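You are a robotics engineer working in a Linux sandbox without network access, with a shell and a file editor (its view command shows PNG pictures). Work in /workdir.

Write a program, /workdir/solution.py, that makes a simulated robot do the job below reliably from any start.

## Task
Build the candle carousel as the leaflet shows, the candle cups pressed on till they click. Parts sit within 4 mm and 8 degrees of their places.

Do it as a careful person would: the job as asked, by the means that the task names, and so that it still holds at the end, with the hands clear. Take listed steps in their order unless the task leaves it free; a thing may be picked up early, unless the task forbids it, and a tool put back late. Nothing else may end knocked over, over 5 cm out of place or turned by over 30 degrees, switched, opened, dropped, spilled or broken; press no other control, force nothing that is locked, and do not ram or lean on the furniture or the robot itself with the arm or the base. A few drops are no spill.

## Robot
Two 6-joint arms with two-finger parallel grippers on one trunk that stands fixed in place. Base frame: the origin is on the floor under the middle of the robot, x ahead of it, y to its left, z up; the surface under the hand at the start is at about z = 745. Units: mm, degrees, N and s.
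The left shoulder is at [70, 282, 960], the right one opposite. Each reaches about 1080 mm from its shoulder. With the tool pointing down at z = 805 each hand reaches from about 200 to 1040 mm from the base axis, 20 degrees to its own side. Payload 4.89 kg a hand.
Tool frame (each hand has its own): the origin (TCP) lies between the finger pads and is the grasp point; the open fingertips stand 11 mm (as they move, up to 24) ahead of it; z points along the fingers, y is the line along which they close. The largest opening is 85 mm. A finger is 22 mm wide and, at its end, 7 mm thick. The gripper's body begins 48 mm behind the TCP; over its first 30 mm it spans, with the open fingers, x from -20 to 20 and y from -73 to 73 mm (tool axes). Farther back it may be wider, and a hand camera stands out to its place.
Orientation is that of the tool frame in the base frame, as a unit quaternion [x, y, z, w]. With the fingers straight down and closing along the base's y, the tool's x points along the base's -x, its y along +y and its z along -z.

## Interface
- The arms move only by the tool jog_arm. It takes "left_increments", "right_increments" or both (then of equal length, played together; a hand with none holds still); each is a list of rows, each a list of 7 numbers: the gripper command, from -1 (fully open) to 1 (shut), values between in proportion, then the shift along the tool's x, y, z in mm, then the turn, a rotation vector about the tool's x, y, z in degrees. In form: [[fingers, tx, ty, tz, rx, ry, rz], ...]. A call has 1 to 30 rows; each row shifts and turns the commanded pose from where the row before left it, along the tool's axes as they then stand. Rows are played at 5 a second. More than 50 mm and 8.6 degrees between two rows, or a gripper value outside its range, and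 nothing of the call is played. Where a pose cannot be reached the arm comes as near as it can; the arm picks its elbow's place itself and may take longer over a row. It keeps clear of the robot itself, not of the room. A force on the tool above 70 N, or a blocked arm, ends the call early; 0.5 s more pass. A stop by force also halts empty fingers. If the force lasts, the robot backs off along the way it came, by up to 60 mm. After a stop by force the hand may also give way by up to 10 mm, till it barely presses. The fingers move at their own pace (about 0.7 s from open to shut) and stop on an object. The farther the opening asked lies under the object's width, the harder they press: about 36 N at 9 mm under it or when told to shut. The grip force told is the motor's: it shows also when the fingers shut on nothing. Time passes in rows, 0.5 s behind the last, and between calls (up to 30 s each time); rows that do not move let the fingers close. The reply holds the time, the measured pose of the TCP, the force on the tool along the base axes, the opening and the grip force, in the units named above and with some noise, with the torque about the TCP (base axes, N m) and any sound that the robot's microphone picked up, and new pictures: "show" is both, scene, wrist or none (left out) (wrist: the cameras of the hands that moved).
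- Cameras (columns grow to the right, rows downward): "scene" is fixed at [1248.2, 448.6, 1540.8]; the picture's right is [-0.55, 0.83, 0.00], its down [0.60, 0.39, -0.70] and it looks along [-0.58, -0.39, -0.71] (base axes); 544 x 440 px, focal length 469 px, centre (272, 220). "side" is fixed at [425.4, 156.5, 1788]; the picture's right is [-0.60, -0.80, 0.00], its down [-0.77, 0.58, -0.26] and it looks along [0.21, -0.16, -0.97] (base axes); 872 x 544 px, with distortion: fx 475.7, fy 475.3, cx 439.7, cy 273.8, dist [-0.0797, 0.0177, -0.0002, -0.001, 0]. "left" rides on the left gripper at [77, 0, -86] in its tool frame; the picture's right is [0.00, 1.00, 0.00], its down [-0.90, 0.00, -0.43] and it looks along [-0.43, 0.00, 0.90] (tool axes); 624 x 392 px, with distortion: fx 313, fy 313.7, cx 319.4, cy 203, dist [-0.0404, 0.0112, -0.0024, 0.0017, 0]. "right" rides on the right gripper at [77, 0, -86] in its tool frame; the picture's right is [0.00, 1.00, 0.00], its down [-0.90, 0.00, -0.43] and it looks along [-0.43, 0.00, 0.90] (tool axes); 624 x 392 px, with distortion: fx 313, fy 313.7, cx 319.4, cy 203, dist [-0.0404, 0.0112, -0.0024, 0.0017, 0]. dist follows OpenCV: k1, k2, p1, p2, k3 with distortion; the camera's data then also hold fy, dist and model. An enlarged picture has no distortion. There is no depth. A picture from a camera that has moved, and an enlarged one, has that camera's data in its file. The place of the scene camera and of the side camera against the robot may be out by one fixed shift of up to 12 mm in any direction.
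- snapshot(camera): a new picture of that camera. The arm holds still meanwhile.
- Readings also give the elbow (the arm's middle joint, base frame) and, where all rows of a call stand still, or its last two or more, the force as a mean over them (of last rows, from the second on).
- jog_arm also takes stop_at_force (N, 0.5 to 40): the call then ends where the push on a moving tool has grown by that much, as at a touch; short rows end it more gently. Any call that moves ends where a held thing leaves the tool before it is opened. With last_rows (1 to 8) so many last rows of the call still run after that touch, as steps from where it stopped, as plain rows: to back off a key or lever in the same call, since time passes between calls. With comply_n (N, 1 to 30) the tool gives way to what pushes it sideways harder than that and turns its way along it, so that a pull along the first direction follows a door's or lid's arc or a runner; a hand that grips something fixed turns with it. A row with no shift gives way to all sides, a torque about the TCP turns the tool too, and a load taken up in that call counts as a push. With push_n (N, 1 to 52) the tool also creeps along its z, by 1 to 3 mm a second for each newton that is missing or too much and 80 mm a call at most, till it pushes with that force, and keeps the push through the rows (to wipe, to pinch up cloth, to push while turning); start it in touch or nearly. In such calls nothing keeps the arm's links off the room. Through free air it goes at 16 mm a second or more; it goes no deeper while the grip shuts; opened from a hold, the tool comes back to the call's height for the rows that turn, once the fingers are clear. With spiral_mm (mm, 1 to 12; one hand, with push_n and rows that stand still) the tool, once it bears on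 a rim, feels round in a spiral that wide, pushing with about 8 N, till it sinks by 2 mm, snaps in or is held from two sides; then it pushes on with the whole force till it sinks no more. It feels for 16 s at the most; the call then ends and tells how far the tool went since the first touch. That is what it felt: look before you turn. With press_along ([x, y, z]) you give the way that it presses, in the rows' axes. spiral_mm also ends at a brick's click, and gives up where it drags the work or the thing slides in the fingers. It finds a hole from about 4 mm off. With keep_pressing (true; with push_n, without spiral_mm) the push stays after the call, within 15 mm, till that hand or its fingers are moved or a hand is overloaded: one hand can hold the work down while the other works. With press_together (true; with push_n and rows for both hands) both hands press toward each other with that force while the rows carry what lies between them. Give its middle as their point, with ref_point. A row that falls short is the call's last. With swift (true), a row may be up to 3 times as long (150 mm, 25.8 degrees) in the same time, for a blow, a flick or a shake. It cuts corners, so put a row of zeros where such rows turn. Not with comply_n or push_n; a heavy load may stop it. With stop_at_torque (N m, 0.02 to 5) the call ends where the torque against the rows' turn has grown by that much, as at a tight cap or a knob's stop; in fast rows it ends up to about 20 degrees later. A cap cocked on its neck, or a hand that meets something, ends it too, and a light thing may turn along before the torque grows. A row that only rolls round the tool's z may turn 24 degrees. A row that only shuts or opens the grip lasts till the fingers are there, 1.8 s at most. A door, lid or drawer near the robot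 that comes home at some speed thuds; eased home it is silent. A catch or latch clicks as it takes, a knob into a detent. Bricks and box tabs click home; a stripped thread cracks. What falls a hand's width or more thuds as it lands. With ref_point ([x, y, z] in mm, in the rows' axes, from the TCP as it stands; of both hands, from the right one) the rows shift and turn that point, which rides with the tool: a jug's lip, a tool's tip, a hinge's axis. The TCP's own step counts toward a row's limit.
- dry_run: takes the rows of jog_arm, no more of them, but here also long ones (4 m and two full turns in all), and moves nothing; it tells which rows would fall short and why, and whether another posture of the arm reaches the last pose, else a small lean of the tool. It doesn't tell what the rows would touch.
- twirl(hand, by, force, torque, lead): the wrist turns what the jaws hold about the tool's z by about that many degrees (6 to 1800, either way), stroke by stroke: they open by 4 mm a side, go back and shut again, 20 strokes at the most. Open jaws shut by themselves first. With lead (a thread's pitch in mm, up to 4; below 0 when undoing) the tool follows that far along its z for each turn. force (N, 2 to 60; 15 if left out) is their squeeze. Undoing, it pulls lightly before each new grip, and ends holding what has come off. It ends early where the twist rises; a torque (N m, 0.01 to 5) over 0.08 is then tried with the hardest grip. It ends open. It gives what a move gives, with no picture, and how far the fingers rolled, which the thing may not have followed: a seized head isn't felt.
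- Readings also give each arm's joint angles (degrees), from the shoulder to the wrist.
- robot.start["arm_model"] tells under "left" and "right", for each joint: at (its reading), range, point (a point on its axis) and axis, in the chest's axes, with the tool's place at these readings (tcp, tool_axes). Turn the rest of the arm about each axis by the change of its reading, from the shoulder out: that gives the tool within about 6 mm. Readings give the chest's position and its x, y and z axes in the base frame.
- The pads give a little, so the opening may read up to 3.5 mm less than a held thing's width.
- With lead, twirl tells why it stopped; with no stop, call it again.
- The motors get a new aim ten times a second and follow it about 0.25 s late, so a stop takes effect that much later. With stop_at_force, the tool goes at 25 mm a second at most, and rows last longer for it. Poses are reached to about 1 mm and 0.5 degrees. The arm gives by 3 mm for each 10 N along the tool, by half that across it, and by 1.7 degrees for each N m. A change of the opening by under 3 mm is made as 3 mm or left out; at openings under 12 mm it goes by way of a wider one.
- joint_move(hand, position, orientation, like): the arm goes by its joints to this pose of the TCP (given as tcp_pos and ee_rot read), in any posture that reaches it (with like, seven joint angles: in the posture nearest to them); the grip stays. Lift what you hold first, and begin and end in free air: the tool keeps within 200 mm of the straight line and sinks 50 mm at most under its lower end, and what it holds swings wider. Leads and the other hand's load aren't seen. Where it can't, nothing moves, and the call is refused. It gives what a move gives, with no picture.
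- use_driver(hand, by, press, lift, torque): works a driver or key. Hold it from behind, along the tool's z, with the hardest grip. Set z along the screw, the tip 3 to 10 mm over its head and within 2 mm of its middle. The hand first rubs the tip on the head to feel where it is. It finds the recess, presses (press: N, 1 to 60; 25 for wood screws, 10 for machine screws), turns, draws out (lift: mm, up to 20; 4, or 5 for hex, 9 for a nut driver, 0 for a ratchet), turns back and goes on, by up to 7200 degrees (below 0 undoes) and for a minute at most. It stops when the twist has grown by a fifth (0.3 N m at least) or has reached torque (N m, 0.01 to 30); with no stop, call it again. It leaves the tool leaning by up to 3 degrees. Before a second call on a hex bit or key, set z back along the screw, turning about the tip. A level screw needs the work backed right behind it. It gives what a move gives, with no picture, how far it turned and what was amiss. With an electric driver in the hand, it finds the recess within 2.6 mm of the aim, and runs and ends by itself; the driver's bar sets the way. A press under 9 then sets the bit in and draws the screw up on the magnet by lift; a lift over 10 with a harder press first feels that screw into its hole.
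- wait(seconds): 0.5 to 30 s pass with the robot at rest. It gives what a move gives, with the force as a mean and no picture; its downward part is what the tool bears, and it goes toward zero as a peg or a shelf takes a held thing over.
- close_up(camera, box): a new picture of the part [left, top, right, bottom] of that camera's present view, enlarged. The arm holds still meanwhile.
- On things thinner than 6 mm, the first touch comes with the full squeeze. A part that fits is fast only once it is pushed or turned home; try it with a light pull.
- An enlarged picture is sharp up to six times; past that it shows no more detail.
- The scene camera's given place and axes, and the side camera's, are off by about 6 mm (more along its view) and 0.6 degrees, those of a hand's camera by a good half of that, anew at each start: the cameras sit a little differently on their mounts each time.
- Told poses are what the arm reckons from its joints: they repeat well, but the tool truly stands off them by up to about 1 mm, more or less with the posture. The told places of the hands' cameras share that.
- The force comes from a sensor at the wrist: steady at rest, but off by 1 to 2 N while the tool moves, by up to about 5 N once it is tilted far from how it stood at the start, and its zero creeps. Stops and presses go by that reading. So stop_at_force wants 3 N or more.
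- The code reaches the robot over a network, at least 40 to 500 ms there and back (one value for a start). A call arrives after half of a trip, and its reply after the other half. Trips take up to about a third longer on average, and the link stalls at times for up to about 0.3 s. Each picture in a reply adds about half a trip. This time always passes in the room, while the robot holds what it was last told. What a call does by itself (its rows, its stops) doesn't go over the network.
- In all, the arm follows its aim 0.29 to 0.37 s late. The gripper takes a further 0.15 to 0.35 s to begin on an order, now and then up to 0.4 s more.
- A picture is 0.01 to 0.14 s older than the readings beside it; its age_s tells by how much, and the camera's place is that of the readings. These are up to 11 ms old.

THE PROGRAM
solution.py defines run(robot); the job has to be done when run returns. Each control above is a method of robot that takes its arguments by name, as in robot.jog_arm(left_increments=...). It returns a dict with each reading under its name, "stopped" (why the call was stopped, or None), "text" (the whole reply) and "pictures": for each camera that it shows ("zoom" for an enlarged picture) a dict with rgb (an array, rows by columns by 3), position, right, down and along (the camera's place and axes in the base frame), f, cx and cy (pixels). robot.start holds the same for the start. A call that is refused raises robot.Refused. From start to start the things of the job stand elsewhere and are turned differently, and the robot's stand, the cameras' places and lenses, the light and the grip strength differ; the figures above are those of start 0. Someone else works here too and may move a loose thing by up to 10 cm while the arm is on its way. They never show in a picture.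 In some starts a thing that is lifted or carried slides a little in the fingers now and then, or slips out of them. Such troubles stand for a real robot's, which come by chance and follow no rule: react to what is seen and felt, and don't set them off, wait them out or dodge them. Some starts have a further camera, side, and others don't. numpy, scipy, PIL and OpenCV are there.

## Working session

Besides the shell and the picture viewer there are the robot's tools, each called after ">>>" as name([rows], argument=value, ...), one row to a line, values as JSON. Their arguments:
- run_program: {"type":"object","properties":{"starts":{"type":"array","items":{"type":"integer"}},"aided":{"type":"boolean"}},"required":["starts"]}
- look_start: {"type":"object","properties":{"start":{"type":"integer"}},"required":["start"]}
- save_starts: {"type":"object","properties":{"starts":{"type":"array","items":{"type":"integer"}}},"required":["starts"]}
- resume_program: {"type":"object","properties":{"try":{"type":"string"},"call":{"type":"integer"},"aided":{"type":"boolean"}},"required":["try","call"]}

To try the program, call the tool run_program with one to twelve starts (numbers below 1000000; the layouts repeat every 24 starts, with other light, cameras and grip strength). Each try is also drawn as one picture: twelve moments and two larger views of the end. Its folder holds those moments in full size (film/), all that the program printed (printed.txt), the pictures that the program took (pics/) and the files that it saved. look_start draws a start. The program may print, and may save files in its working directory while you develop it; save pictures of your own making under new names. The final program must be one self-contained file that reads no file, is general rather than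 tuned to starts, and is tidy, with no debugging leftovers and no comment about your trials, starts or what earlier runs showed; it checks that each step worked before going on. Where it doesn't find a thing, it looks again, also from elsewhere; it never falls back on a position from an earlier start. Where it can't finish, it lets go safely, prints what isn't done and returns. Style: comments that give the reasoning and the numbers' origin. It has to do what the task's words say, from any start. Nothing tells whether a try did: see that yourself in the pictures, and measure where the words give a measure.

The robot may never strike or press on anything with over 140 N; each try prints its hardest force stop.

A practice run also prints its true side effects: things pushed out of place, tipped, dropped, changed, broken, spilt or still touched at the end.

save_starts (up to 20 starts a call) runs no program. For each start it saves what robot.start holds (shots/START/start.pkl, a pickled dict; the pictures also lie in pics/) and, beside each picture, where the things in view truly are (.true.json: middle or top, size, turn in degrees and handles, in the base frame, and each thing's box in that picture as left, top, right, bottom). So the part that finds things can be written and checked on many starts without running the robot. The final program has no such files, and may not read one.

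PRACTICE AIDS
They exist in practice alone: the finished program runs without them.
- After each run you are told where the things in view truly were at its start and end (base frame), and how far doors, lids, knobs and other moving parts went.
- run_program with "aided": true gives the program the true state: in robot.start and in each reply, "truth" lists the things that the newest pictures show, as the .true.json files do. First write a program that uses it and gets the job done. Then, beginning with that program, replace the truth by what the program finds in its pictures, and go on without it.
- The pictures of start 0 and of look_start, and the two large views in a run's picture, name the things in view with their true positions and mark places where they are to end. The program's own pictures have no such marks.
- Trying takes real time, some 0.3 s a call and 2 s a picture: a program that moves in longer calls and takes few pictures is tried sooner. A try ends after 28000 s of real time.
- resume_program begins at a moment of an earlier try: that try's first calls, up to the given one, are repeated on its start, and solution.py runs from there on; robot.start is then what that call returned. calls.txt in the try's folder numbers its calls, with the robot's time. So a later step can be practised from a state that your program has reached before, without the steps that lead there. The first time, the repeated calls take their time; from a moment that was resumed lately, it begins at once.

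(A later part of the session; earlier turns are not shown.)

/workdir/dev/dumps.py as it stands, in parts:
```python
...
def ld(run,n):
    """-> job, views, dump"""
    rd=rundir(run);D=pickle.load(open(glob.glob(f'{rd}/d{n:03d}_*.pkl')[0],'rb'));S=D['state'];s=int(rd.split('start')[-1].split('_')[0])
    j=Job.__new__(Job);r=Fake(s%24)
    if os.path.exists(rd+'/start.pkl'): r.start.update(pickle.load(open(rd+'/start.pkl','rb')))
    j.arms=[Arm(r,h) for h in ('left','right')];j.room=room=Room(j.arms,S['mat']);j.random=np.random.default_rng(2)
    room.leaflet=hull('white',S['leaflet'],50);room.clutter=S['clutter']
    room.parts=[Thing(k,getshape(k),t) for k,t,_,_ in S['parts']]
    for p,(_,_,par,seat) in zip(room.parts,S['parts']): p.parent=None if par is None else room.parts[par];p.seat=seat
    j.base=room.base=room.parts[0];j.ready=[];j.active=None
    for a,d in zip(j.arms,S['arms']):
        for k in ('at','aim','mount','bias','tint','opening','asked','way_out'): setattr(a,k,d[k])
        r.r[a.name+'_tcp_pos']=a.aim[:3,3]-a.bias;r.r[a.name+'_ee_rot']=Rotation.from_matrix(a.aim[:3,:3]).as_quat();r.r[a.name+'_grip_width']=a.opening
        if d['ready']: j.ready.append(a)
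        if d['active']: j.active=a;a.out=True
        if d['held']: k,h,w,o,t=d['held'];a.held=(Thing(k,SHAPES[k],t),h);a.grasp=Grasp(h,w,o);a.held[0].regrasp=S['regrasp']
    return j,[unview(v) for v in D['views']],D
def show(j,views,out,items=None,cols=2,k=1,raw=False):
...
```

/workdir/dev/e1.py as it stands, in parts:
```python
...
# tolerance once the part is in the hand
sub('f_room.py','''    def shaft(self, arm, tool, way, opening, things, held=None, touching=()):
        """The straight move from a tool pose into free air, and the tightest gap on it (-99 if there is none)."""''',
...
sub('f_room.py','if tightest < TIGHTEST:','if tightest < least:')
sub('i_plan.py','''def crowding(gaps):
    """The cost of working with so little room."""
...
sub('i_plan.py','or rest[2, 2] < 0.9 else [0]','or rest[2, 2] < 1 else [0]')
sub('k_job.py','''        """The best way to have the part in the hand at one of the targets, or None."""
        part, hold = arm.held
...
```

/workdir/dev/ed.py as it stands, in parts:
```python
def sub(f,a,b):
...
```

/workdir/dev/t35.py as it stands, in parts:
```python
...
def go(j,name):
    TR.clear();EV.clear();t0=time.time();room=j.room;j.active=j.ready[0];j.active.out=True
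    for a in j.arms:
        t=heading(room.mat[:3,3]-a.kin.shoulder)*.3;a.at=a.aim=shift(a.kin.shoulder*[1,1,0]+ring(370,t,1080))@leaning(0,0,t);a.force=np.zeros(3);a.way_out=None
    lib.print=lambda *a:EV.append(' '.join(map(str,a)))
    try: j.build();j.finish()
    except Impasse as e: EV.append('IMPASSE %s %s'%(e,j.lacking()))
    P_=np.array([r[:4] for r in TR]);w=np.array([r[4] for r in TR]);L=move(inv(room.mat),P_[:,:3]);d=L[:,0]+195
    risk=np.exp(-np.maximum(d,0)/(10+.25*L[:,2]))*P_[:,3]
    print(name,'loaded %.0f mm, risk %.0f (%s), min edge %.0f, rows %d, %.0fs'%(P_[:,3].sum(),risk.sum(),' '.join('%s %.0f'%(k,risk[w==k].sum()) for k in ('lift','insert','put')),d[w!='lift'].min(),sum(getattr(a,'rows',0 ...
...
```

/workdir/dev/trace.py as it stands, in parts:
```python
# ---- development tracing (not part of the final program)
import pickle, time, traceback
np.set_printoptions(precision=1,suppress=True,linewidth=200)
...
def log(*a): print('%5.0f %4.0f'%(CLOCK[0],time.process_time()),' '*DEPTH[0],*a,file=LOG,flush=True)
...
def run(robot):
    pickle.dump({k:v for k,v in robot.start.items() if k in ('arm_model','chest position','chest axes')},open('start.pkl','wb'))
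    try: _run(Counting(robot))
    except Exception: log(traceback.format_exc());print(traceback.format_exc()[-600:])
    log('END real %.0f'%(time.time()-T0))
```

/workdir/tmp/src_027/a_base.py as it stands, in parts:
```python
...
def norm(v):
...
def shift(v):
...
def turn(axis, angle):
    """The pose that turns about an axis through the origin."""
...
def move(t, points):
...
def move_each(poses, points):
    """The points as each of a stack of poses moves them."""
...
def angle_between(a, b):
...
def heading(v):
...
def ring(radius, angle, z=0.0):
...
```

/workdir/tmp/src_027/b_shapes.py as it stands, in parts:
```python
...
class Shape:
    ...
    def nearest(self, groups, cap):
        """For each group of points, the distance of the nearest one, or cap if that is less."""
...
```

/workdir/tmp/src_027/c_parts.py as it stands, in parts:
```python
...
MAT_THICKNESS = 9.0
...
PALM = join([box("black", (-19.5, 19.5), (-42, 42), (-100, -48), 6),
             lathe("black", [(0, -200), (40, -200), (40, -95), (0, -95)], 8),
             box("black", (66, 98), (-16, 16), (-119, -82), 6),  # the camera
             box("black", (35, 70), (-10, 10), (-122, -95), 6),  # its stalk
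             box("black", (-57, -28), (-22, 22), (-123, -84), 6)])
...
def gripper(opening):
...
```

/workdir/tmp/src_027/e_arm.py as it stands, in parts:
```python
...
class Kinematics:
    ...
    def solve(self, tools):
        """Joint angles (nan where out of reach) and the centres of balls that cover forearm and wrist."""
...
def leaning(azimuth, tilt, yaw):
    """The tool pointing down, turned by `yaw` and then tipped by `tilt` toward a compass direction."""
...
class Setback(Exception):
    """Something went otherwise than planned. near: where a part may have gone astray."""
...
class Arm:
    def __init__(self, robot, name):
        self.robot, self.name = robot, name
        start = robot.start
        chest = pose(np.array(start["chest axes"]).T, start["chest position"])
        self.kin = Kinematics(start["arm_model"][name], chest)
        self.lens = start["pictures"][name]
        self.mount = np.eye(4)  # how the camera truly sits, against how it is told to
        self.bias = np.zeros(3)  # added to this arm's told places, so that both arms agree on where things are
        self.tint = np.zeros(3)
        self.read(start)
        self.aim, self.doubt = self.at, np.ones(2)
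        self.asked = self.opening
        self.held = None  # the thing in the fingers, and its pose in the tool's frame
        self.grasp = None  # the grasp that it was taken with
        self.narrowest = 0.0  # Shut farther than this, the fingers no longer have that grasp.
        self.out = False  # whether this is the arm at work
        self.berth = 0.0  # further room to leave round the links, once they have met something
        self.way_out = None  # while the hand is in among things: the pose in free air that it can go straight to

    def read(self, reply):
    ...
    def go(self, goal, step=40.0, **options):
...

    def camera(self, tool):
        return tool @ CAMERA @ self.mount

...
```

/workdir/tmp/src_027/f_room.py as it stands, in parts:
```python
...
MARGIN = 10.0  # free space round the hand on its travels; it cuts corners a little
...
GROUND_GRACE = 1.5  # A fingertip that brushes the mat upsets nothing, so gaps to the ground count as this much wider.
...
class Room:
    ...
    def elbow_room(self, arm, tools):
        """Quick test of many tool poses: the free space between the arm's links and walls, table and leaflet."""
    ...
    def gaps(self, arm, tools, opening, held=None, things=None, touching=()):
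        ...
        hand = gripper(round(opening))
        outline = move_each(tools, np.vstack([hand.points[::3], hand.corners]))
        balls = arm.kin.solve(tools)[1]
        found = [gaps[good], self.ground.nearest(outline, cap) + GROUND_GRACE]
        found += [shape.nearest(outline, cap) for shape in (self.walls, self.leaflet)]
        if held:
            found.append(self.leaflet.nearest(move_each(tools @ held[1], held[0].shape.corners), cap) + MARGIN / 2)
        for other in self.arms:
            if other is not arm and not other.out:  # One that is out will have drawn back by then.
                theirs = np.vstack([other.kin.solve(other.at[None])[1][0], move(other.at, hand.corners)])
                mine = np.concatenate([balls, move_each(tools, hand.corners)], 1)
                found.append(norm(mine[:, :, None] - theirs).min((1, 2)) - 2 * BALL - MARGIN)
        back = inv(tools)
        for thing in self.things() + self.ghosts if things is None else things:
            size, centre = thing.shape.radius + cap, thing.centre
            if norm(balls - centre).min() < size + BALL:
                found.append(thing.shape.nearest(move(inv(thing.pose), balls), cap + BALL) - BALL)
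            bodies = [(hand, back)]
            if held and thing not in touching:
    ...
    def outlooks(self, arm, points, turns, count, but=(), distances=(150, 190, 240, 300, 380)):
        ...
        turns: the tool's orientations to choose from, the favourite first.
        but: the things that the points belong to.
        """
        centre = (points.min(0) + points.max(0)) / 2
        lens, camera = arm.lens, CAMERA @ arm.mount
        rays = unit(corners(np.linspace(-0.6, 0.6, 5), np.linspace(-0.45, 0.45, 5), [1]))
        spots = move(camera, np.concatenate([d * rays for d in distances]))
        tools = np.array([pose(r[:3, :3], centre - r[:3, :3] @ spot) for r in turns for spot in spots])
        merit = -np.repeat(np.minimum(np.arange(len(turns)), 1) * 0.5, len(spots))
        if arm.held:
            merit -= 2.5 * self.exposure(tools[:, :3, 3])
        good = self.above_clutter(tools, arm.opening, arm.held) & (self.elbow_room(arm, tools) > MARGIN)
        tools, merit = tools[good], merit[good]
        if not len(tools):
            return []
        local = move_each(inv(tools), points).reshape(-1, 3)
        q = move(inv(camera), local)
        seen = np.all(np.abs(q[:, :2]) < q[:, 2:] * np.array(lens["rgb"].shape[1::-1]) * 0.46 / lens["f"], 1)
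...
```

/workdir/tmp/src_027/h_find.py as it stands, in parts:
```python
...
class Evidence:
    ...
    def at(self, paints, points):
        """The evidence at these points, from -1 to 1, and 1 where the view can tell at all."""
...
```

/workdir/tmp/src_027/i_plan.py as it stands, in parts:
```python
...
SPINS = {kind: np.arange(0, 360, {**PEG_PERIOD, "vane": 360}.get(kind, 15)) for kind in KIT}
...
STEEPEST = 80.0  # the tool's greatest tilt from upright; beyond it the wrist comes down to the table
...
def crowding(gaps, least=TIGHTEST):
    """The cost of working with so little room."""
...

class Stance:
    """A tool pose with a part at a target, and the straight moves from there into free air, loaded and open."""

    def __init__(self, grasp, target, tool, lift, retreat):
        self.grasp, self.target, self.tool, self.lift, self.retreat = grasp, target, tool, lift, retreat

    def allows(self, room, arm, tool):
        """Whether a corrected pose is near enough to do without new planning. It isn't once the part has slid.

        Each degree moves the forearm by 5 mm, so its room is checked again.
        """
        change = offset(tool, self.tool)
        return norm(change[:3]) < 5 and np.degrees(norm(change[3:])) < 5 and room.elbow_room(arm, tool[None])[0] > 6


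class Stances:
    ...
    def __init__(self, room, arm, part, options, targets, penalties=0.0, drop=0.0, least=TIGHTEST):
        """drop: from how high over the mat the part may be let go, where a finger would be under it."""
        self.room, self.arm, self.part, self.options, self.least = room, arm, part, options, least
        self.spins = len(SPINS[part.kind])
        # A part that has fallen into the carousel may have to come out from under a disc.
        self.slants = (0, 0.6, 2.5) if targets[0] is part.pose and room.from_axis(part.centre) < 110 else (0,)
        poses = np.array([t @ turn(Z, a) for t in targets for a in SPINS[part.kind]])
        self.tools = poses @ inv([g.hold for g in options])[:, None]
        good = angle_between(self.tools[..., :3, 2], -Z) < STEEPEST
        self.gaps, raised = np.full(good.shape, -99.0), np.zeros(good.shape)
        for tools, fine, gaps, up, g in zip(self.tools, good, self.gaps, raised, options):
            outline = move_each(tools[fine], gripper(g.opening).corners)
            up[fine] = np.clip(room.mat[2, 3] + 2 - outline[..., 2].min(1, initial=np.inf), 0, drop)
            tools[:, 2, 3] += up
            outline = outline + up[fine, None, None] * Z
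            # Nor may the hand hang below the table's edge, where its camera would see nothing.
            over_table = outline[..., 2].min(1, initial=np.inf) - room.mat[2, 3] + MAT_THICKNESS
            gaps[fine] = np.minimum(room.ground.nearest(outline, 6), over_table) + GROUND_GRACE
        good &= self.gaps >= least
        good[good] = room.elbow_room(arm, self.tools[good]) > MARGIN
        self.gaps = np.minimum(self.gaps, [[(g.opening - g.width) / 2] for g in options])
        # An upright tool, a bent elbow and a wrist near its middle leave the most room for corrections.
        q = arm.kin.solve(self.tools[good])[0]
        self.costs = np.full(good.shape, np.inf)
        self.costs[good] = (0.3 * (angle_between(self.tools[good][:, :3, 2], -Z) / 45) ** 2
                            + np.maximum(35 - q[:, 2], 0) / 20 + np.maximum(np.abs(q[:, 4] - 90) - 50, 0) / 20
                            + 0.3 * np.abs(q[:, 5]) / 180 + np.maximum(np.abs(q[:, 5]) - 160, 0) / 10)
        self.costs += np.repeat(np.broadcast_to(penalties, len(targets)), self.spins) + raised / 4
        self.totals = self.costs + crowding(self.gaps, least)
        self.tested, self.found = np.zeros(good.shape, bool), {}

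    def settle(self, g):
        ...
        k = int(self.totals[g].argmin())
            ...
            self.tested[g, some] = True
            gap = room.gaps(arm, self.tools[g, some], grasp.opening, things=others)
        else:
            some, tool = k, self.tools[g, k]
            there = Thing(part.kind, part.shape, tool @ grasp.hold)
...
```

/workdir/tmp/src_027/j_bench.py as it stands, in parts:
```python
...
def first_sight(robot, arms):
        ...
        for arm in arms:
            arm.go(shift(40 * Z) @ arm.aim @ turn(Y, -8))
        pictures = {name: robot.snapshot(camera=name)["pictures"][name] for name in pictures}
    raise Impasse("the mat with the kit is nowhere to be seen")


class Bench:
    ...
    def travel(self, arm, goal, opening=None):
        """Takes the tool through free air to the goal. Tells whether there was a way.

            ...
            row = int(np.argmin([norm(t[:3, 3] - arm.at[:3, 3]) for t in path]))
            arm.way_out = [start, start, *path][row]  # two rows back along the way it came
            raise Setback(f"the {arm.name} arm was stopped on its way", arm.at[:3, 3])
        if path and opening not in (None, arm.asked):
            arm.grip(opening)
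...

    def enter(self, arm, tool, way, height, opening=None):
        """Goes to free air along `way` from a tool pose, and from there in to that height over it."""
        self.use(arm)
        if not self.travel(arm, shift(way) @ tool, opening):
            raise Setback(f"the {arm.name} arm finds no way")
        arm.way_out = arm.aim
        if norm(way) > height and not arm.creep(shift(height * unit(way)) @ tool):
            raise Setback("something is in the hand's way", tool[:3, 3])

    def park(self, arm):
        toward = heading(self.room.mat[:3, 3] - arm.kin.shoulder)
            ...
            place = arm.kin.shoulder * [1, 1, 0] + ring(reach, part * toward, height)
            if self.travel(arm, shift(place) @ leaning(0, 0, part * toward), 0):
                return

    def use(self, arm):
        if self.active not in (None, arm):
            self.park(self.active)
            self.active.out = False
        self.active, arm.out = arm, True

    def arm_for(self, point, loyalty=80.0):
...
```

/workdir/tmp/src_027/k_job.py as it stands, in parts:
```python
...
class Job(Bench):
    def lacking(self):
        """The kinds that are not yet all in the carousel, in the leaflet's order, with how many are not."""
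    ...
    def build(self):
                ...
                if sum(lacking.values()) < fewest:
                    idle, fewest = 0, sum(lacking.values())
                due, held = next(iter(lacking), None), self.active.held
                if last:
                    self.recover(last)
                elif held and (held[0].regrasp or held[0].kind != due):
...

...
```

```bash
cd /workdir; grep -n "hub" runs/027_start304/log.txt | cut -c1-300 | head; ls runs/027_start304 | grep -v pkl; cat runs/027_start304/printed.txt | head -30; sed -n 100,133p runs/027_start304/log.txt | cut -c1-220
```

```text
6:  183   39   review d001 24 gone [] new ['vane[909 208 761]t26', 'vane[794 161 761]t29', 'vane[ 651 -272  758]t40', 'vane[ 741 -246  760]t29', 'vane[647 -37 757]t30', 'cup[807 244 765]t1', 'vane[ 854 -209  761]t27', 'cup[646 100 764]t0', 'turntable[669 333 767]t0', 'candle[821 371 785]t1', 'candle
calls.txt
film
film.png
log.txt
pics
printed.txt
solution.py
Setback: something is in the hand's way.
Setback: the right arm was stopped on its way.
Setback: something is in the hand's way.
Setback: the right arm was stopped on its way.
Setback: something is in the hand's way.
Setback: something is in the hand's way.
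Setback: something is in the hand's way.
Setback: something is in the hand's way.
Not done, as the tries for the next part are used up. Not in the carousel: 1 x tree, 3 x candle, 1 x hub, 6 x vane, 1 x finial.
  614   60   follow turntable True [-0.7  0.1 -0.3  1.  -0.2  0.1] yaw 60 
  620   60   hold [ 0.3 -0.1  0.9  0.4 -0.6 -0. ] sup 0.70 w 21.5 d034
  620   61   follow turntable True [ 0.  -0.1 -0.  -0.1  0.  -0. ] yaw 60 
  624   61   creep 6 True off [-0.2 -0.1  0.3  0.1 -0.4 -0.2] F [-0.5  0.1 -0.1] w 21.5
  626   61   creep 5 False off [ 0.1  0.6  3.9  0.1 -0.3 -0.2] F [-0.1  0.4  1.1] w 21.5
  637   62   follow turntable True [ 0.2  0.  -0.3 -0.9  0.4  0.6] yaw 61 
  637   63   sits tree True [ 0.3 -0.2 -0.4][-0.  -0.  -5.1]
  637   63   verified tree[825  18 829]t1
  637   63  > fetch tree d035 call 342
  645   63   review d036 3 gone [] new [] moved [] missing {}
  645   63   plan tree[684  17 778]t0 right  close [-0.  1. -0.] dir [-0.  0. -1.] cost 2.7 tip [-0.  0.  8.] w 21.8 35 tilts 0 1 target 1 of 2 0.4s
  653   63   creep 6 True off [ 0.   0.1 -0.5  0.2 -0.1  0.2] F [-0.2  0.2  0.1] w 35.1
  659   63   hold [ 0.4  0.2 -0.  -0.   0.4  0. ] sup 0.73 w 21.5 d037
  659   63  > insert right d038 call 355
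  667   65   follow turntable True [ 0.2  0.2 -0.1  0.1  0.3  0.1] yaw 61 
  675   66   hold [-0.3 -0.   0.2  0.1 -0.5 -0. ] sup 0.70 w 21.5 d039
  675   67   follow turntable True [ 0.  -0.1  0.1 -0.1 -0.1  0.1] yaw 61 
  680   67   creep 6 True off [0.4 0.2 0.5 0.  0.1 0.2] F [0.  0.2 0.3] w 21.5
  683   67   creep 5 False off [ 1.  -0.1  3.5  0.   0.1  0.2] F [-0.3 -0.2  1. ] w 21.5
  695   69   follow turntable True [ 0.1  0.  -0.   1.6  0.7  0.6] yaw 62 
  695   70   sits tree True [ 0.1 -0.  -0.1][-0.   0.   3.7]
  695   70   verified tree[827 -40 830]t1
  695   70  > fetch tree d040 call 371
  706   70   review d041 3 gone [] new [] moved [] missing {}
  706   70   NO PLAN tree[ 991 -318  754]t104 1 0.0s
  706   72   NO PLAN tree[ 991 -318  754]t104 8 0.1s
  706   74   plan tree[ 991 -318  754]t104 right ROUGH close [-0.   1.  -0.2] dir [-0.9  0.1  0.4] cost 4.3 tip [-5.4  0.5 18.6] w 22.9 36 tilts 13 13 target 18 of 96 1.7s
  724   74   creep 6 True off [-0.1  0.1  0.7 -0.1  0.1 -0.1] F [0.6 0.5 0.7] w 35.1
  730   74   hold [ 0.3  0.4  0.1  0.1  0.1 -0.2] sup 0.83 w 22.9 d042
  730   74  > put_down d043 call 385
  743   75   hold [ 0.1 -0.2 -0.3 -0.1  0.1  0.3] sup 0.81 w 22.9 d044
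  748   75   creep 4 True off [-0.4 -0.   1.3  0.2  0.1 -0.4] F [-1.2  0.3  2.7] w 22.9
  753   75  > fetch tree d045 call 393
  761   75   review d046 3 gone [] new [] moved [] missing {}
```

```bash
cd /workdir; cat src/d_vision.py src/h_find.py
```

```text
# ---------------------------------------------------------------------------------------------
# Pictures, and fitting a shape to the edges in them.
# ---------------------------------------------------------------------------------------------

def sample(image, uv):
    """The image at any array of (column, row) places; zero outside."""
    flat = uv.reshape(-1, 2).astype(np.float32)
    count = len(flat)
    flat = np.vstack([flat, np.zeros((256 - count % 256, 2), np.float32)]).reshape(-1, 256, 2)
    values = cv2.remap(image, flat, None, cv2.INTER_LINEAR)
    return values.reshape(-1, *image.shape[2:])[:count].reshape(*uv.shape[:-1], *image.shape[2:])


def tones(rgb):
    """Lightness, red against green and blue against green, as logarithms: shade changes only the first."""
    r, g, b = cv2.split(np.log(rgb.astype(np.float32) + 12))
    return cv2.merge([(r + g + b) / 3, r - g, b - g])


def hidden(points, eye, blockers):
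    """Which points have one of these shapes, each at its pose, between them and the eye."""
    rays = unit(points - eye)
    covered = np.zeros(len(points), bool)
    for shape, t in blockers:
        middle = move(t, shape.middle) - eye
        near = ~covered & (middle @ middle - (rays @ middle) ** 2 < (shape.radius + 1) ** 2)
        if near.any():
            back = inv(t)
            covered[near] = shape.hides(move(back, points[near]), move(back, eye), 0.5)
    return covered


class View:
    """An enlarged (so undistorted) picture. The camera's pose has x to the right, y down and z ahead."""

    def __init__(self, picture, mount=np.eye(4)):
        axes = np.column_stack([picture["right"], picture["down"], picture["along"]])
        self.told = pose(Rotation.from_matrix(axes).as_matrix(), picture["position"])
        self.camera = self.told @ mount
        self.f, self.centre = picture["f"], np.array([picture["cx"], picture["cy"]])
        self.rgb = picture["rgb"]
        self.size = np.array(self.rgb.shape[1::-1])
        self.tool, self.blockers = None, []  # for a hand camera: the tool's pose, and the fingers with their load
        self.tint = np.zeros(3)  # the mat's tones, as this camera gives them

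    @property
    def eye(self):
        return self.camera[:3, 3]

    def project(self, points):
        q = (points - self.eye) @ self.camera[:3, :3]
        return self.centre + self.f * q[..., :2] / np.maximum(q[..., 2:], 1e-3)

    def rays(self, uv):
        xy = (uv - self.centre) / self.f
        return np.concatenate([xy, np.ones_like(xy[..., :1])], -1) @ self.camera[:3, :3].T

    def at_height(self, uv, z):
        rays = self.rays(np.asarray(uv, float))
        return self.eye + rays * ((z - self.eye[2]) / rays[..., 2:])

    def scale(self, point):
        """Pixels for each mm at that point."""
        return self.f / max(np.dot(point - self.eye, self.camera[:3, 2]), 1.0)

    def sees(self, points, blockers=()):
        """Which points lie in the picture with nothing known in front of them."""
        uv = self.project(points)
        seen = np.all((uv > 2) & (uv < self.size - 3), 1)
        seen[seen] = ~hidden(points[seen], self.eye, [*self.blockers, *blockers])
        return seen

    @functools.lru_cache(16)
    def slope(self, level):
        """Gradients by column and by row, at a blur of about 2 ** level pixels.

        Lightness counts for less than hue, which plays down shadows and the mat's grid. A step
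        of 1 in a tone gives a peak of about 1 at every level.
        """
        image = self.rgb.astype(np.float32)
        for _ in range(level):
            image = cv2.pyrDown(image)
        image = tones(cv2.GaussianBlur(image, (0, 0), 1.0)) * np.float32([0.8, 1.2, 1.2])
        return [cv2.Sobel(image, -1, dx, 1 - dx, scale=0.42) for dx in (1, 0)]

    def edge_strength(self, uv, normals, level):
        """From 0 to 1: how clear an edge runs across these normals at these places."""
        gx, gy = (sample(g, uv / 2 ** level) for g in self.slope(level))
        nx, ny = normals[..., :1], normals[..., 1:]
        strength = np.maximum(norm(gx * nx + gy * ny) - 1.2 * norm(gy * nx - gx * ny), 0)
        return strength / (strength + 0.1)


def visible_edges(shape, t, view, blockers=()):
    """The edges that a view shows of a shape at pose t, as rows (point, tangent), and their weights."""
    eye = move(inv(t), view.eye)
    points, tangents, weights = shape.showing(eye)
    index = np.flatnonzero(view.sees(move(t, points), blockers))
    index = index[::len(index) // 800 + 1]
    index = index[~shape.hides(points[index], eye)]
    return np.c_[points, tangents][index], weights[index]


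def match_edges(edges, t, view, reach):
    """Looks up to `reach` mm to both sides of each edge for the nearest clear edge in the picture.

    Gives the points, the direction in space in which each was looked for, how far off the edge
    was found (mm) and how clear it is (0 to 1).
    """
    points, tangents = move(t, edges[:, :3]), edges[:, 3:6] @ t[:3, :3].T
    across = unit(np.cross(points - view.eye, tangents))
    uv = view.project(points)
    run = unit(view.project(points + 0.1 * tangents) - uv)
    normals = run[:, ::-1] * [1, -1]
    rate = np.sum((view.project(points + across) - uv) * normals, 1)
    normals, rate = normals * np.sign(rate)[:, None], np.abs(rate) + 1e-6
    span = max(reach * np.median(rate), 3.0)
    level = int(np.clip(np.log2(span / 6), 0, 3))
    steps = np.linspace(-span, span, 25)
    strength = view.edge_strength(uv[:, None] + steps[:, None] * normals[:, None], normals[:, None], level)
    before, here, after = strength[:, :-2], strength[:, 1:-1], strength[:, 2:]
    merit = np.where((here >= before) & (here > after), here, 0) * np.exp(-2 * (steps[1:-1] / span) ** 2)
    rows, best = np.arange(len(uv)), merit.argmax(1)
    a, b, c = before[rows, best], here[rows, best], after[rows, best]
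    found = steps[best + 1] + span / 12 * np.clip(0.5 * (c - a) / np.maximum(2 * b - a - c, 1e-6), -0.5, 0.5)
    return points, across, found / rate, np.where(merit[rows, best] > 0, b, 0)


def edge_terms(edges, weights, t, view, reach, pivot):
    """One view's normal equations for a shift of the shape and a turn about the pivot.

    The errors of neighbouring edge points go together, so a view counts as 25 separate
    measurements at most, each good to 0.15 mm or 0.7 pixels, or less in the coarse rounds.
    """
    if len(edges) < 6:
        return np.zeros((6, 6)), np.zeros(6)
    points, across, miss, clear = match_edges(edges, t, view, reach)
    noise = max(0.15, 0.7 / view.scale(pivot))
    w = weights * clear ** 2 / (1 + (miss / max(reach / 3, noise)) ** 2)
    w *= min(25 / weights.sum(), 0.3) / max(noise, reach / 8) ** 2
    rows = np.c_[across, np.cross(points - pivot, across)]
    return rows.T @ (rows * w[:, None]), rows.T @ (w * miss)


def belief(shifts, turns, axes=np.eye(4)):
    """The information matrix of a pose that is known to so many mm along, and degrees about, some axes."""
    rot = np.kron(np.eye(2), axes[:3, :3])
    spread = np.r_[np.broadcast_to(shifts, 3), np.radians(np.broadcast_to(turns, 3))]
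    return rot @ np.diag(spread ** -2.0) @ rot.T


def fit(shape, guess, views, prior, reach=3.0, blockers=(), pivot=None, start=None):
    """The pose that lays a shape's edges on those in the views; prior tells how sure the guess is."""
    pivot = shape.middle if pivot is None else pivot
    t = guess if start is None else start
    while True:
        showing = [visible_edges(shape, t, view, blockers) for view in views]
        for _ in range(3):
            point = move(t, pivot)
            info, pull = prior.copy(), prior @ offset(guess, t, pivot)
            for view, (edges, weights) in zip(views, showing):
                h, g = edge_terms(edges, weights, t, view, reach, point)
                info, pull = info + h, pull + g
            t = nudged(t, np.linalg.solve(info, pull), point)
        if reach < 0.7:
            return t
        reach *= 0.6


def support(shape, t, views, blockers=(), slack=0.5):
    """From 0 to 1: how much of a shape's visible edges the views confirm, to within `slack` mm."""
    total = confirmed = 0.0
    for view in views:
        edges, weights = visible_edges(shape, t, view, blockers)
        if len(edges) >= 6:
            within = max(slack, 1.2 / view.scale(move(t, shape.middle)))
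            _, _, miss, clear = match_edges(edges, t, view, 2 * within)
            confirmed += np.sum(weights * np.minimum(clear / 0.6, 1) * np.exp(-(miss / within) ** 4))
            total += weights.sum()
    return confirmed / max(total, 10.0)


# ---------------------------------------------------------------------------------------------
# Finding loose parts: colour proposes, edges decide.
# ---------------------------------------------------------------------------------------------

# Each paint's tones less the mat's, and their spread over light and shade, as measured on the parts.
# Taking off the mat's tones takes off the camera's brightness and colour cast.
PAINTS = {"teal": ((0, 0, 0), (0.35, 0.04, 0.04)),
          "white": ((0.58, 0.295, 0.012), (0.28, 0.03, 0.032)),
          "beige": ((0.55, 0.34, -0.075), (0.4, 0.035, 0.03)),
          "brass": ((-0.05, 0.43, -0.65), (0.6, 0.2, 0.19)),
          "brown": ((-0.05, 0.5, -0.125), (0.3, 0.055, 0.06)),
          "wood": ((-0.05, 0.44, -0.22), (0.45, 0.075, 0.05)),
          "green": ((-0.32, -0.085, -0.205), (0.25, 0.05, 0.04)),
          "red": ((-0.4, 1.1, 0), (0.4, 0.24, 0.06))}  # Steel mirrors the mat and has no colour to go by.
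TELLING_PAINT = {"cup": "brass", "spindle": "brass", "turntable": "white", "tree": "green", "candle": "red",
                 "hub": "brown", "vane": "beige", "finial": "brass"}

# The ways in which each part comes to rest. A vane looks nearly the same upside down, which is told apart
# from close by; it lies on its blade, leans on something, or stands on the end of its block.
ON_END = turn(Y, -90)
DISC_TILTS = (0, 35, -35, 80)  # Which side is up is told by the boss and the pegs.
RESTS = {kind: [turn(Y, tilt) for tilt in tilts] for kind, tilts in
         {"cup": (0, 30, -30, 97, -97, 180), "spindle": (0, 92.7), "turntable": DISC_TILTS, "tree": (0, 95, -95),
          "candle": (0, 90, -90), "hub": DISC_TILTS, "finial": (0, 92, -92)}.items()}
RESTS["vane"] = [turn(Y, 8) @ turn(X, -27), turn(X, 33), turn(Y, -11) @ turn(X, 90), ON_END]


def mat_tint(views, mat, blockers):
    """The mat's tones in the pictures of one camera."""
    points = move(mat, MAT.skin[MAT.skin[:, 5] > 0.9, :3])
    return np.median(np.vstack([sample(tones(view.rgb), view.project(points[view.sees(points, blockers)]))
                                for view in views]), 0)


@functools.lru_cache(None)
def coated(shape, paint):
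    """The piece of a shape that has one paint."""
    own = shape.paint == paint
    solids = list(itertools.compress(shape.solids, shape.coats == paint))
    return Shape(solids, [paint], shape.edges[:0], shape.skin[own], shape.paint[own])


class Evidence:
    """For one view: how much more each pixel looks like a paint than like what is known to be there."""

    def __init__(self, view, room, known):
        self.view = view
        self.tones = tones(cv2.pyrDown(view.rgb)) - view.tint.astype(np.float32)
        rows, columns = (np.arange(0, n, 2) for n in self.tones.shape[:2])
        uv = 2.0 * np.stack(np.meshgrid(columns, rows), -1).reshape(-1, 2) + 1
        floor = view.at_height(uv, room.mat[2, 3] - MAT_THICKNESS)

        def mask(inside):
            """Enlarged to the size of the tones, and grown a little, as no outline is exact."""
            grown = cv2.dilate(inside.reshape(len(rows), -1).astype(np.uint8), np.ones((3, 3)))
            return np.kron(grown, np.ones((2, 2), np.float32))[:len(self.tones), :self.tones.shape[1]]

        local = move(inv(room.mat), floor)
        on_mat = hidden(floor, view.eye, [(MAT, room.mat)])
        beyond = np.any(((local < TABLE.low) | (local > TABLE.high))[:, :2], 1) | (view.rays(uv)[:, 2] > 0)
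        self.counts = 1 - mask(hidden(floor, view.eye, [*view.blockers, (room.leaflet, np.eye(4))]))
        self.backdrop = np.maximum.reduce([self.likeness("teal") * mask(on_mat), self.likeness("white") * mask(~on_mat),
                                           0.3 + 0.4 * mask(beyond)])
        for paint in PAINTS:
            covered = hidden(floor, view.eye, [(coated(shape, paint), t) for shape, t in known if paint in shape.coats])
            if covered.any():
                self.backdrop = np.maximum(self.backdrop, self.likeness(paint) * mask(covered))

    def likeness(self, *paints):
        """From 0 to 1, how much each pixel looks like one of these paints."""
        misses = [np.square((self.tones - mean) / spread) @ np.ones(3, np.float32)
                  for mean, spread in np.float32([PAINTS[paint] for paint in paints if paint in PAINTS])]
        return 1 / (1 + (np.min(misses, 0) / 6) ** 2)

    @functools.lru_cache(24)
    def chart(self, paints):
        return cv2.merge([(self.likeness(*paints) - self.backdrop) * self.counts, self.counts])

    def at(self, paints, points):
        """The evidence at these points, from -1 to 1, and 1 where the view can tell at all."""
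        return sample(self.chart(paints), self.view.project(points) / 2)


FLIP = shift(15 * Z) @ turn(X, 180)


def right_side_up(t, views, blockers):
    """A vane's pose, or the one that has it upside down if close views agree better with that."""
    shape = SHAPES["vane"]
    views = [view for view in views if view.scale(t[:3, 3]) > 3]
    if not views:
        return t
    poses = [fit(shape, guess, views, belief(1, 2), 1.2, blockers) for guess in (t, t @ FLIP)]
    return max(poses, key=lambda t: support(shape, t, views, blockers, 0.25) + 0.01 * t[2, 2])


@functools.lru_cache(None)
def crown(disc):
    """A disc with the edges of its boss and pegs alone."""
    return Shape(disc.solids, disc.coats, disc.edges[disc.edges[:, 2] > 7], disc.skin, disc.paint)


class Sighting:
    """A part at a pose, with the share of its edges and of its colour that the views confirm."""

    def __init__(self, kind, t, edges, colour):
        self.kind, self.pose, self.edges, self.colour = kind, t, edges, colour
        self.centre = move(t, SHAPES[kind].middle)
        self.score = edges + 0.5 * colour

    def __bool__(self):
        return bool(self.edges > 0.45 and self.score > 0.65)


def overlap(shape, t, other, other_pose, slack):
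    """Whether half of one shape lies inside the other, or within `slack` mm of it."""
    if norm(move(t, shape.middle) - move(other_pose, other.middle)) > shape.radius + other.radius:
        return False
    return any(np.mean(a.distance(move(frame, b.skin[:, :3])) < slack) > 0.5
               for a, b, frame in ((shape, other, inv(t) @ other_pose), (other, shape, inv(other_pose) @ t)))


@functools.lru_cache(None)
def coloured_skin(shape):
    """Some 130 of a shape's skin points that have a colour, and its paints."""
    skin = shape.skin[np.isin(shape.paint, list(PAINTS))]
    return np.random.default_rng(0).permutation(skin)[:130], tuple(sorted(set(shape.paint)))


class Finder:
    """Looks through some views for parts; the things in `but` are not taken as known."""

    def __init__(self, room, views, but=()):
        known = room.blockers(*but)
        self.room, self.views, self.known = room, views, known
        self.evidence = functools.lru_cache(None)(lambda view: Evidence(view, room, known))
        self.random = np.random.default_rng(1)

    def best_views(self, point):
        near = point + np.array(corners((-12, 12), (-12, 12), (-6, 6)))
        merits = [view.sees(near).mean() ** 2 * view.scale(point) for view in self.views]
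        return [self.views[k] for k in np.argsort(merits)[::-1][:4] if merits[k] > 0]

    def colour(self, shape, poses, views):
        """For each pose: the evidence for the shape's paints, summed over its picture, and its mean."""
        skin, paints = coloured_skin(shape)
        points = move_each(poses, skin[:, :3]).astype(np.float32)
        total = np.zeros((len(poses), 2))
        for view in views:
            toward = np.einsum("ij,ijk->ik", unit(view.eye - points[:, 0]), poses[:, :3, :3])
            facing = np.maximum(toward @ skin[:, 3:].T, 0)
            if len(poses) == 1:  # too slow for many
                facing *= ~hidden(points[0] + skin[:, 3:] @ poses[0, :3, :3].T, view.eye, self.known)
            total += (facing[:, None] @ self.evidence(view).at(paints, points))[:, 0]
        return total[:, 0], total[:, 0] / np.maximum(total[:, 1], 3)

    def judge(self, kind, t, views=None):
        shape = SHAPES[kind]
        views = self.best_views(move(t, shape.middle)) if views is None else views
        return Sighting(kind, t, support(shape, t, views, self.known), self.colour(shape, t[None], views)[1][0])

    def seeds(self, paint, low, high):
        """Places where the views agree on a paint, the clearest first, in a box of the mat's frame."""
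        xs, ys = np.arange(low[0], high[0], 3.0), np.arange(low[1], high[1], 3.0)
        # Parts lie on the table, the mat, a stand or the base, or on a disc of the carousel.
        discs = [part.pose[:3, 3] for part in self.room.parts if part.parent and part.kind in PEG_PERIOD]
        heights = [-2, 7, 16, 26] + [disc[2] - self.room.mat[2, 3] + 13 for disc in discs]
        points = move(self.room.mat, np.stack(np.meshgrid(xs, ys, heights, indexing="ij"), -1))
        borne = points[..., 2] > self.room.floor(points)
        for k, disc in enumerate(discs, 4):
            borne[:, :, k] = norm(points[:, :, k] - disc) < 90
        total = sum((self.evidence(view).at((paint,), points) for view in self.views), np.zeros((*borne.shape, 2)))
        # Another part's paint in front of the place gives -0.3, and is not to count against it.
        layers = (total[..., 0] + 0.3 * total[..., 1]) / np.maximum(total[..., 1], 1.6) * borne
        layers = cv2.GaussianBlur(layers.astype(np.float32), (0, 0), 1.2).reshape(layers.shape)
        strength, points = layers.ravel(), points.reshape(-1, 3)
        order = np.flatnonzero(strength > 0.36)
        order = order[np.argsort(-strength[order])]
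        while len(order):
            yield points[order[0]]
            order = order[norm((points[order] - points[order[0]]) * [1, 1, 0.3]) > 14]

    def guess(self, kind, rest, seed, views):
        """The pose near one way of resting that covers the most colour round a seed, by trial and selection."""
        shape, random = SHAPES[kind], self.random
        own = shape.skin[shape.paint == TELLING_PAINT[kind], :3]
        # Round parts are listed lying both ways, so half a turn covers them.
        count, span, firm = (700, 2 * np.pi, 0.04) if kind == "vane" else (250, np.pi, 0.2)
        poses = np.tile(rest, (count, 1, 1))
        poses[:, :3, :3] = Rotation.from_euler("z", random.uniform(0, span, (count, 1))).as_matrix() @ rest[:3, :3]
        poses[:, :3, 3] = seed - np.einsum("ijk,ik->ij", poses[:, :3, :3], own[random.integers(len(own), size=count)])
        for size in shape.radius / 40 * np.array([5, 4, 3, 0, 0, 0, 0]) + [1.5, 1.2, 1, 1.5, 1, 0.7, 0]:
            feet = move_each(poses, shape.corners[::len(shape.corners) // 60 + 1])
            gap = (feet[..., 2] - self.room.floor(feet)).min(1)
            poses[:, 2, 3] -= np.minimum(gap, 0)
            askew = angle_between(poses[:, 2, :3], rest[2, :3])
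            merit = self.colour(shape, poses, views)[0]
            merit -= np.abs(merit) * (firm * (askew / 25) ** 2 + 0.002 * np.clip(gap, 0, 20))
            poses = poses[np.tile(np.argsort(-merit)[:6], 25)]
            spread = size * np.r_[1, 1, 0.7, np.array([1, 1, 1.5]) / max(shape.radius, 25)]
            steps = random.normal(size=(len(poses), 6)) * spread
            steps[:6] = 0
            middles = move_each(poses, shape.middle[None])[:, 0]
            poses[:, :3, :3] = Rotation.from_rotvec(steps[:, 3:]).as_matrix() @ poses[:, :3, :3]
            poses[:, :3, 3] = middles + steps[:, :3] - poses[:, :3, :3] @ shape.middle
        return poses[0]

    def refine(self, kind, t, views, reach=3.0):
        """A pose fitted to the edges. With a reach over 2 mm, other ways round are tried as well."""
        shape = SHAPES[kind]
        if kind == "spindle" and reach > 2:  # Its colour gives only the place of its collar.
            collar = move(t, COLLAR_TOP * Z)
            turns = [turn(Z, a) @ RESTS[kind][1] for a in np.arange(0, 360, 2.5)] if t[2, 2] < 0.7 else [np.eye(4)]
            t = max((shift(collar) @ r @ shift(-COLLAR_TOP * Z) for r in turns),
                    key=lambda t: support(shape, t, views[:2], slack=2))
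        t = fit(shape, t, views, belief(3, 8), reach, self.known)
        if kind in PEG_PERIOD:
            sides = [t, t @ shift(6 * Z) @ turn(X, 180)] if reach > 2 else [t]
            t = max((self.pegs_fitted(kind, t, views) for t in sides), key=lambda t: self.side_merit(kind, t, views))
        if kind == "vane" and reach > 2:
            t = right_side_up(t, views, self.known)
        return self.judge(kind, t, views)

    def pegs_fitted(self, kind, t, views):
        """A disc's pose with its pegs tried all round."""
        turns = [t @ turn(Z, a) for a in np.arange(0, PEG_PERIOD[kind], 4)]
        t = max(turns, key=lambda t: support(crown(SHAPES[kind]), t, views[:2], self.known, 1.2))
        return fit(SHAPES[kind], t, views, belief(2, 3), 1.5, self.known)

    def side_merit(self, kind, t, views):
        """A disc counts as upside down only if no boss and pegs show, and if there is room for them underneath."""
        feet = move(t, SHAPES[kind].corners)
        if np.min(feet[:, 2] - self.room.floor(feet)) < -6:
            return -1.0
        return max(support(crown(SHAPES[kind]), t, views, self.known), 0.3 * (t[2, 2] < -0.5))

    def explain(self, kinds, seed):
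        """Sightings of these kinds at a seed."""
        views = self.best_views(seed)
        guesses = [(kind, self.guess(kind, rest, seed, views)) for kind in kinds for rest in RESTS[kind]]
        covers = [self.colour(SHAPES[kind], t[None], views)[1][0] for kind, t in guesses]
        guesses = [guess for guess, cover in zip(guesses, covers) if cover > max(0.2, 0.6 * max(covers))]
        seen = [self.refine(kind, t, views) for kind, t in guesses]
        if all(s.edges < 0.6 for s in seen):  # A squat part's colour tells where it is, but hardly which way it points.
            for kind, t in guesses:
                shape = SHAPES[kind]
                if shape.radius < 20 and abs(t[2, 2]) < 0.95:
                    turns = [turn_about(move(t, shape.middle), Z, a) @ t for a in range(0, 360, 15)]
                    best = max(turns, key=lambda t: support(shape, t, views[:2], slack=1.8))
                    seen.append(self.refine(kind, best, views))
        return seen

    def find(self, wanted, low, high):
        """The best sightings in a box of the mat's frame; `wanted` tells how many of each kind at most."""
        seen = []
        for paint in sorted({TELLING_PAINT[kind] for kind in wanted}):
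            # Cup and finial are both brass, so either is tried against the other.
            kinds = [kind for kind in KIT if TELLING_PAINT[kind] == paint and (kind in wanted or kind != "spindle")]
            fresh = (seed for seed in self.seeds(paint, low, high) if not any(
                s.edges > 0.6 and SHAPES[s.kind].distance(move(inv(s.pose), seed[None]))[0] < 9 for s in seen))
            for seed in itertools.islice(fresh, 4 + 3 * sum(wanted.get(kind, 0) for kind in kinds)):
                seen += filter(None, self.explain(kinds, seed))
        chosen = []
        for s in sorted(seen, key=lambda s: -s.score):
            taken = [(*other, 1) for other in self.known] + [(SHAPES[c.kind], c.pose, 5) for c in chosen]
            if (sum(c.kind == s.kind for c in chosen) < wanted.get(s.kind, 0)
                    and not any(overlap(SHAPES[s.kind], s.pose, *other) for other in taken)):
                chosen.append(s)
        return chosen
```

```bash
cd /workdir/dev; export OMP_NUM_THREADS=1 OPENBLAS_NUM_THREADS=1; cat > /tmp/e.py <<'E'
from ed import sub
# A: stances without the big tool array
sub('i_plan.py','''        poses = np.array([t @ turn(Z, a) for t in targets for a in SPINS[part.kind]])
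        self.tools = poses @ inv([g.hold for g in options])[:, None]
        good = angle_between(self.tools[..., :3, 2], -Z) < STEEPEST
        self.gaps, raised = np.full(good.shape, -99.0), np.zeros(good.shape)
        for tools, fine, gaps, up, g in zip(self.tools, good, self.gaps, raised, options):
            outline = move_each(tools[fine], gripper(g.opening).corners)
            up[fine] = np.clip(room.mat[2, 3] + 2 - outline[..., 2].min(1, initial=np.inf), 0, drop)
            tools[:, 2, 3] += up
            outline = outline + up[fine, None, None] * Z
            # Nor may the hand hang below the table's edge, where its camera would see nothing.
            over_table = outline[..., 2].min(1, initial=np.inf) - room.mat[2, 3] + MAT_THICKNESS
            gaps[fine] = np.minimum(room.ground.nearest(outline, 6), over_table) + GROUND_GRACE
        good &= self.gaps >= least
        good[good] = room.elbow_room(arm, self.tools[good]) > MARGIN
        self.gaps = np.minimum(self.gaps, [[(g.opening - g.width) / 2] for g in options])
        # An upright tool, a bent elbow and a wrist near its middle leave the most room for corrections.
        q = arm.kin.solve(self.tools[good])[0]
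        self.costs = np.full(good.shape, np.inf)
        self.costs[good] = (0.3 * (angle_between(self.tools[good][:, :3, 2], -Z) / 45) ** 2
                            + np.maximum(35 - q[:, 2], 0) / 20 + np.maximum(np.abs(q[:, 4] - 90) - 50, 0) / 20
                            + 0.3 * np.abs(q[:, 5]) / 180 + np.maximum(np.abs(q[:, 5]) - 160, 0) / 10)
        self.costs += np.repeat(np.broadcast_to(penalties, len(targets)), self.spins) + raised / 4
        self.totals = self.costs + crowding(self.gaps, least)
        self.tested, self.found = np.zeros(good.shape, bool), {}
''','''        self.poses = np.array([t @ turn(Z, a) for t in targets for a in SPINS[part.kind]])
        self.hands = inv([grasp.hold for grasp in options])
        size = len(options), len(self.poses)
        self.raised, self.gaps, self.costs = np.zeros(size), np.full(size, -99.0), np.full(size, np.inf)
        for g, grasp in enumerate(options):
            ks = np.flatnonzero(angle_between(self.poses[:, :3, :3] @ self.hands[g, :3, 2], -Z) < STEEPEST)
            outline = move_each(self.tools(g, ks), gripper(grasp.opening).corners)
            lowest = outline[..., 2].min(1) - room.mat[2, 3]
            self.raised[g, ks] = up = np.clip(2 - lowest, 0, drop)
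            # Nor may the hand hang below the table's edge, where its camera would see nothing.
            gaps = np.minimum(room.ground.nearest(outline + up[:, None, None] * Z, 6), lowest + up + MAT_THICKNESS)
            self.gaps[g, ks] = np.minimum(gaps + GROUND_GRACE, (grasp.opening - grasp.width) / 2)
        pairs = np.argwhere(self.gaps >= least)
        for batch in np.array_split(pairs, len(pairs) // 5000 + 1):  # All at once, they may take a gigabyte.
            self.costs[tuple(batch.T)] = strain(room, arm, self.tools(*batch.T))
        self.costs += np.repeat(np.broadcast_to(penalties, len(targets)), self.spins) + self.raised / 4
        self.totals = self.costs + crowding(self.gaps, least)
        self.tested, self.found = np.zeros(size, bool), {}

    def tools(self, g, k):
        """The tool's poses with grasps g and the part at poses k."""
        tools = self.poses[k] @ self.hands[g]
        tools[..., 2, 3] += self.raised[g, k]
        return tools
''')
sub('i_plan.py','room.gaps(arm, self.tools[g, some], grasp','room.gaps(arm, self.tools(g, some), grasp')
sub('i_plan.py','k, self.tools[g, k]','k, self.tools(g, k)')
sub('i_plan.py','''class Stance:
''','''def strain(room, arm, tools):
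    """What tool poses cost. An upright tool, a bent elbow and a wrist near its middle leave room for corrections."""
    q = arm.kin.solve(tools)[0]
    costs = (0.3 * (angle_between(tools[:, :3, 2], -Z) / 45) ** 2 + np.maximum(35 - q[:, 2], 0) / 20
             + np.maximum(np.abs(q[:, 4] - 90) - 50, 0) / 12
             + 0.3 * np.abs(q[:, 5]) / 180 + np.maximum(np.abs(q[:, 5]) - 160, 0) / 10)
    return np.where(room.elbow_room(arm, tools) > MARGIN, costs + arm.shyness(tools), np.inf)


class Stance:
''')
# B
sub('f_room.py','''            if other is not arm and not other.out:  # One that is out will have drawn back by then.
                theirs = np.vstack([other.kin.solve(other.at[None])[1][0], move(other.at, hand.corners)])
''','''            if other is not arm:  # Even if it is out now, it will have drawn back by then.
                theirs = np.vstack([other.kin.solve(other.rest[None])[1][0], move(other.rest, hand.corners)])
''')
sub('e_arm.py','''        self.out = False  # whether this is the arm at work
''','''        self.rest = self.at  # where the tool waits while the other arm is at work
        self.balked = []  # tool poses that it has failed to get to
''')
sub('e_arm.py','''    def camera(self, tool):
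''','''    def shyness(self, tools):
        """The cost of going for poses that are much like failed ones. After three failures they are given up."""
        failures = np.zeros(len(tools))
        for t in self.balked:
            failures += norm(move_each(tools, PALM.corners) - move(t, PALM.corners)).max(1) < 60
        return np.where(failures < 3, failures ** 2, np.inf)

    def camera(self, tool):
''')
sub('j_bench.py','''            if self.travel(arm, shift(place) @ leaning(0, 0, part * toward), 0):
                return

    def use(self, arm):
        if self.active not in (None, arm):
            self.park(self.active)
            self.active.out = False
        self.active, arm.out = arm, True
''','''            if self.travel(arm, shift(place) @ leaning(0, 0, part * toward), 0):
                break
        arm.rest = arm.at

    def use(self, arm):
        if self.active not in (None, arm):
            self.park(self.active)
        self.active = arm
''')
# C
sub('j_bench.py','''            arm.way_out = [start, start, *path][row]  # two rows back along the way it came
''','''            arm.way_out = [start, start, *path][row]  # two rows back along the way it came
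            arm.balked.append(goal)
''')
sub('j_bench.py','''        self.use(arm)
        if not self.travel(arm, shift(way) @ tool, opening):
''','''        self.use(arm)
        arm.balked.append(tool)  # until it has got there
        if not self.travel(arm, shift(way) @ tool, opening):
''')
sub('j_bench.py','''            raise Setback("something is in the hand's way", tool[:3, 3])
''','''            raise Setback("something is in the hand's way", tool[:3, 3])
        arm.balked.pop()
''')
sub('f_room.py','''        merit = -np.repeat(np.minimum(np.arange(len(turns)), 1) * 0.5, len(spots))
''','''        merit = -np.repeat(np.minimum(np.arange(len(turns)), 1) * 0.5, len(spots)) - arm.shyness(tools)
''')
sub('k_job.py','''                    idle, fewest = 0, sum(lacking.values())
''','''                    idle, fewest = 0, sum(lacking.values())
                    for arm in self.arms:
                        arm.balked.clear()
''')
sub('j_bench.py','''            arm.go(shift(40 * Z) @ arm.aim @ turn(Y, -8))
''','''            arm.go(shift(40 * Z) @ arm.aim @ turn(Y, -8))
            arm.rest = arm.at
''')
E
PYTHONPATH=. python3 /tmp/e.py; grep -n "\.out\b" ../src/*.py *.py | cut -c1-120
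python3 - <<'E'
import re
s=open('dumps.py').read()
s=s.replace("        if d['active']: j.active=a;a.out=True\n","        if d['active']: j.active=a\n        tw=heading(room.mat[:3,3]-a.kin.shoulder)*.3;a.rest=shift(a.kin.shoulder*[1,1,0]+ring(370,tw,1080))@leaning(0,0,tw) if d['active'] else a.at\n")
open('dumps.py','w').write(s)
s=open('t35.py').read()
s=s.replace("a.at=a.aim=shift(a.kin","a.rest=a.at=a.aim=shift(a.kin")
open('t35.py','w').write(s)
s=open('trace.py').read()
s=s.replace("log('END real %.0f'%(time.time()-T0))","log('END real %.0f'%(time.time()-T0),'MB',resource.getrusage(resource.RUSAGE_SELF).ru_maxrss//1024)").replace("import pickle, time, traceback","import pickle, time, traceback, resource")
open('trace.py','w').write(s)
E
cat lib.py | head -30; awk 'length > 120' ../src/*.py; python3 t51.py 027_start301:44:tree
```

```text
dumps.py:25:        if d['active']: j.active=a;a.out=True
t35.py:61:    TR.clear();EV.clear();t0=time.time();room=j.room;j.active=j.ready[0];j.active.out=True
t50.py:9:print([ (a.name,a.out,P(a.at)) for a in j.arms]);print(room.gaps(arm,g[None],arm.opening),room.elbow_room(arm,g
t50.py:10:j.arms[0].out=True;print(room.gaps(arm,g[None],arm.opening),room.route(arm,g) is not None)
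import sys,os,pickle,glob,time
sys.path.insert(0,'/workdir');sys.path.insert(0,'/workdir/dev')
for _f in sorted(glob.glob('/workdir/src/*.py')):
    exec(compile(open(_f).read(),_f,'exec'),globals())
from mont import mont
from util import truth,matframe
np.set_printoptions(precision=2,suppress=True,linewidth=170)
def overlay(view,items,crop=None,blockers=(),k=1,gamma=0.7):
    im=(255*(view.rgb[...,::-1]/255.)**gamma).astype(np.uint8)
    if k!=1: im=cv2.resize(im,None,fx=k,fy=k,interpolation=cv2.INTER_CUBIC)
    im=np.ascontiguousarray(im)
    for shape,t in items:
        e,w=visible_edges(shape,t,view,blockers)
        if not len(e): continue
        a=view.project(move(t,e[:,:3]-0.3*e[:,3:6]));b=view.project(move(t,e[:,:3]+0.3*e[:,3:6]))
        for p,q,ww in zip(a,b,w):
            cv2.line(im,tuple((((p+.5)*k-.5)*16).astype(int).tolist()),tuple((((q+.5)*k-.5)*16).astype(int).tolist()),(0,255,255) if ww==1 else (255,0,255),1,cv2.LINE_AA,4)
    return im
def undist(p):
    if p.get('dist') is None or not np.any(p['dist']): return p
    K=np.array([[p['f'],0,p['cx']],[0,p.get('fy',p['f']),p['cy']],[0,0,1.]]);K2=K.copy();K2[1,1]=p['f']
    return {**p,'rgb':cv2.undistort(p['rgb'],K,np.array(p['dist']),None,K2),'dist':None}
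def mkview(d):
    c=d['told'];v=View(dict(rgb=d['rgb'],position=c[:3,3],right=c[:3,0],down=c[:3,1],along=c[:3,2],f=d['f'],cx=d['centre'][0],cy=d['centre'][1]));v.camera=d['camera'];return v
def getshape(k): return BASE if k=='base' else SHAPES[k]
def unpack(x):
    if isinstance(x,dict) and 'rgb' in x:
        v=mkview(x);v.tool=x['tool'];v.blockers=[(fingers(round(x.get('opening',0))),v.tool)] if v.tool is not None else [];return v
    if isinstance(x,list): return [unpack(y) for y in x]
    return x
tree[772 142 764]t103 94
  plan_move 260 1 None 0.6s 99 MB
  plan_move 660 8 None 1.0s 241 MB
  plan_move 660 96 ('left', True, 'tilts 13 13') 9.0s 241 MB
```

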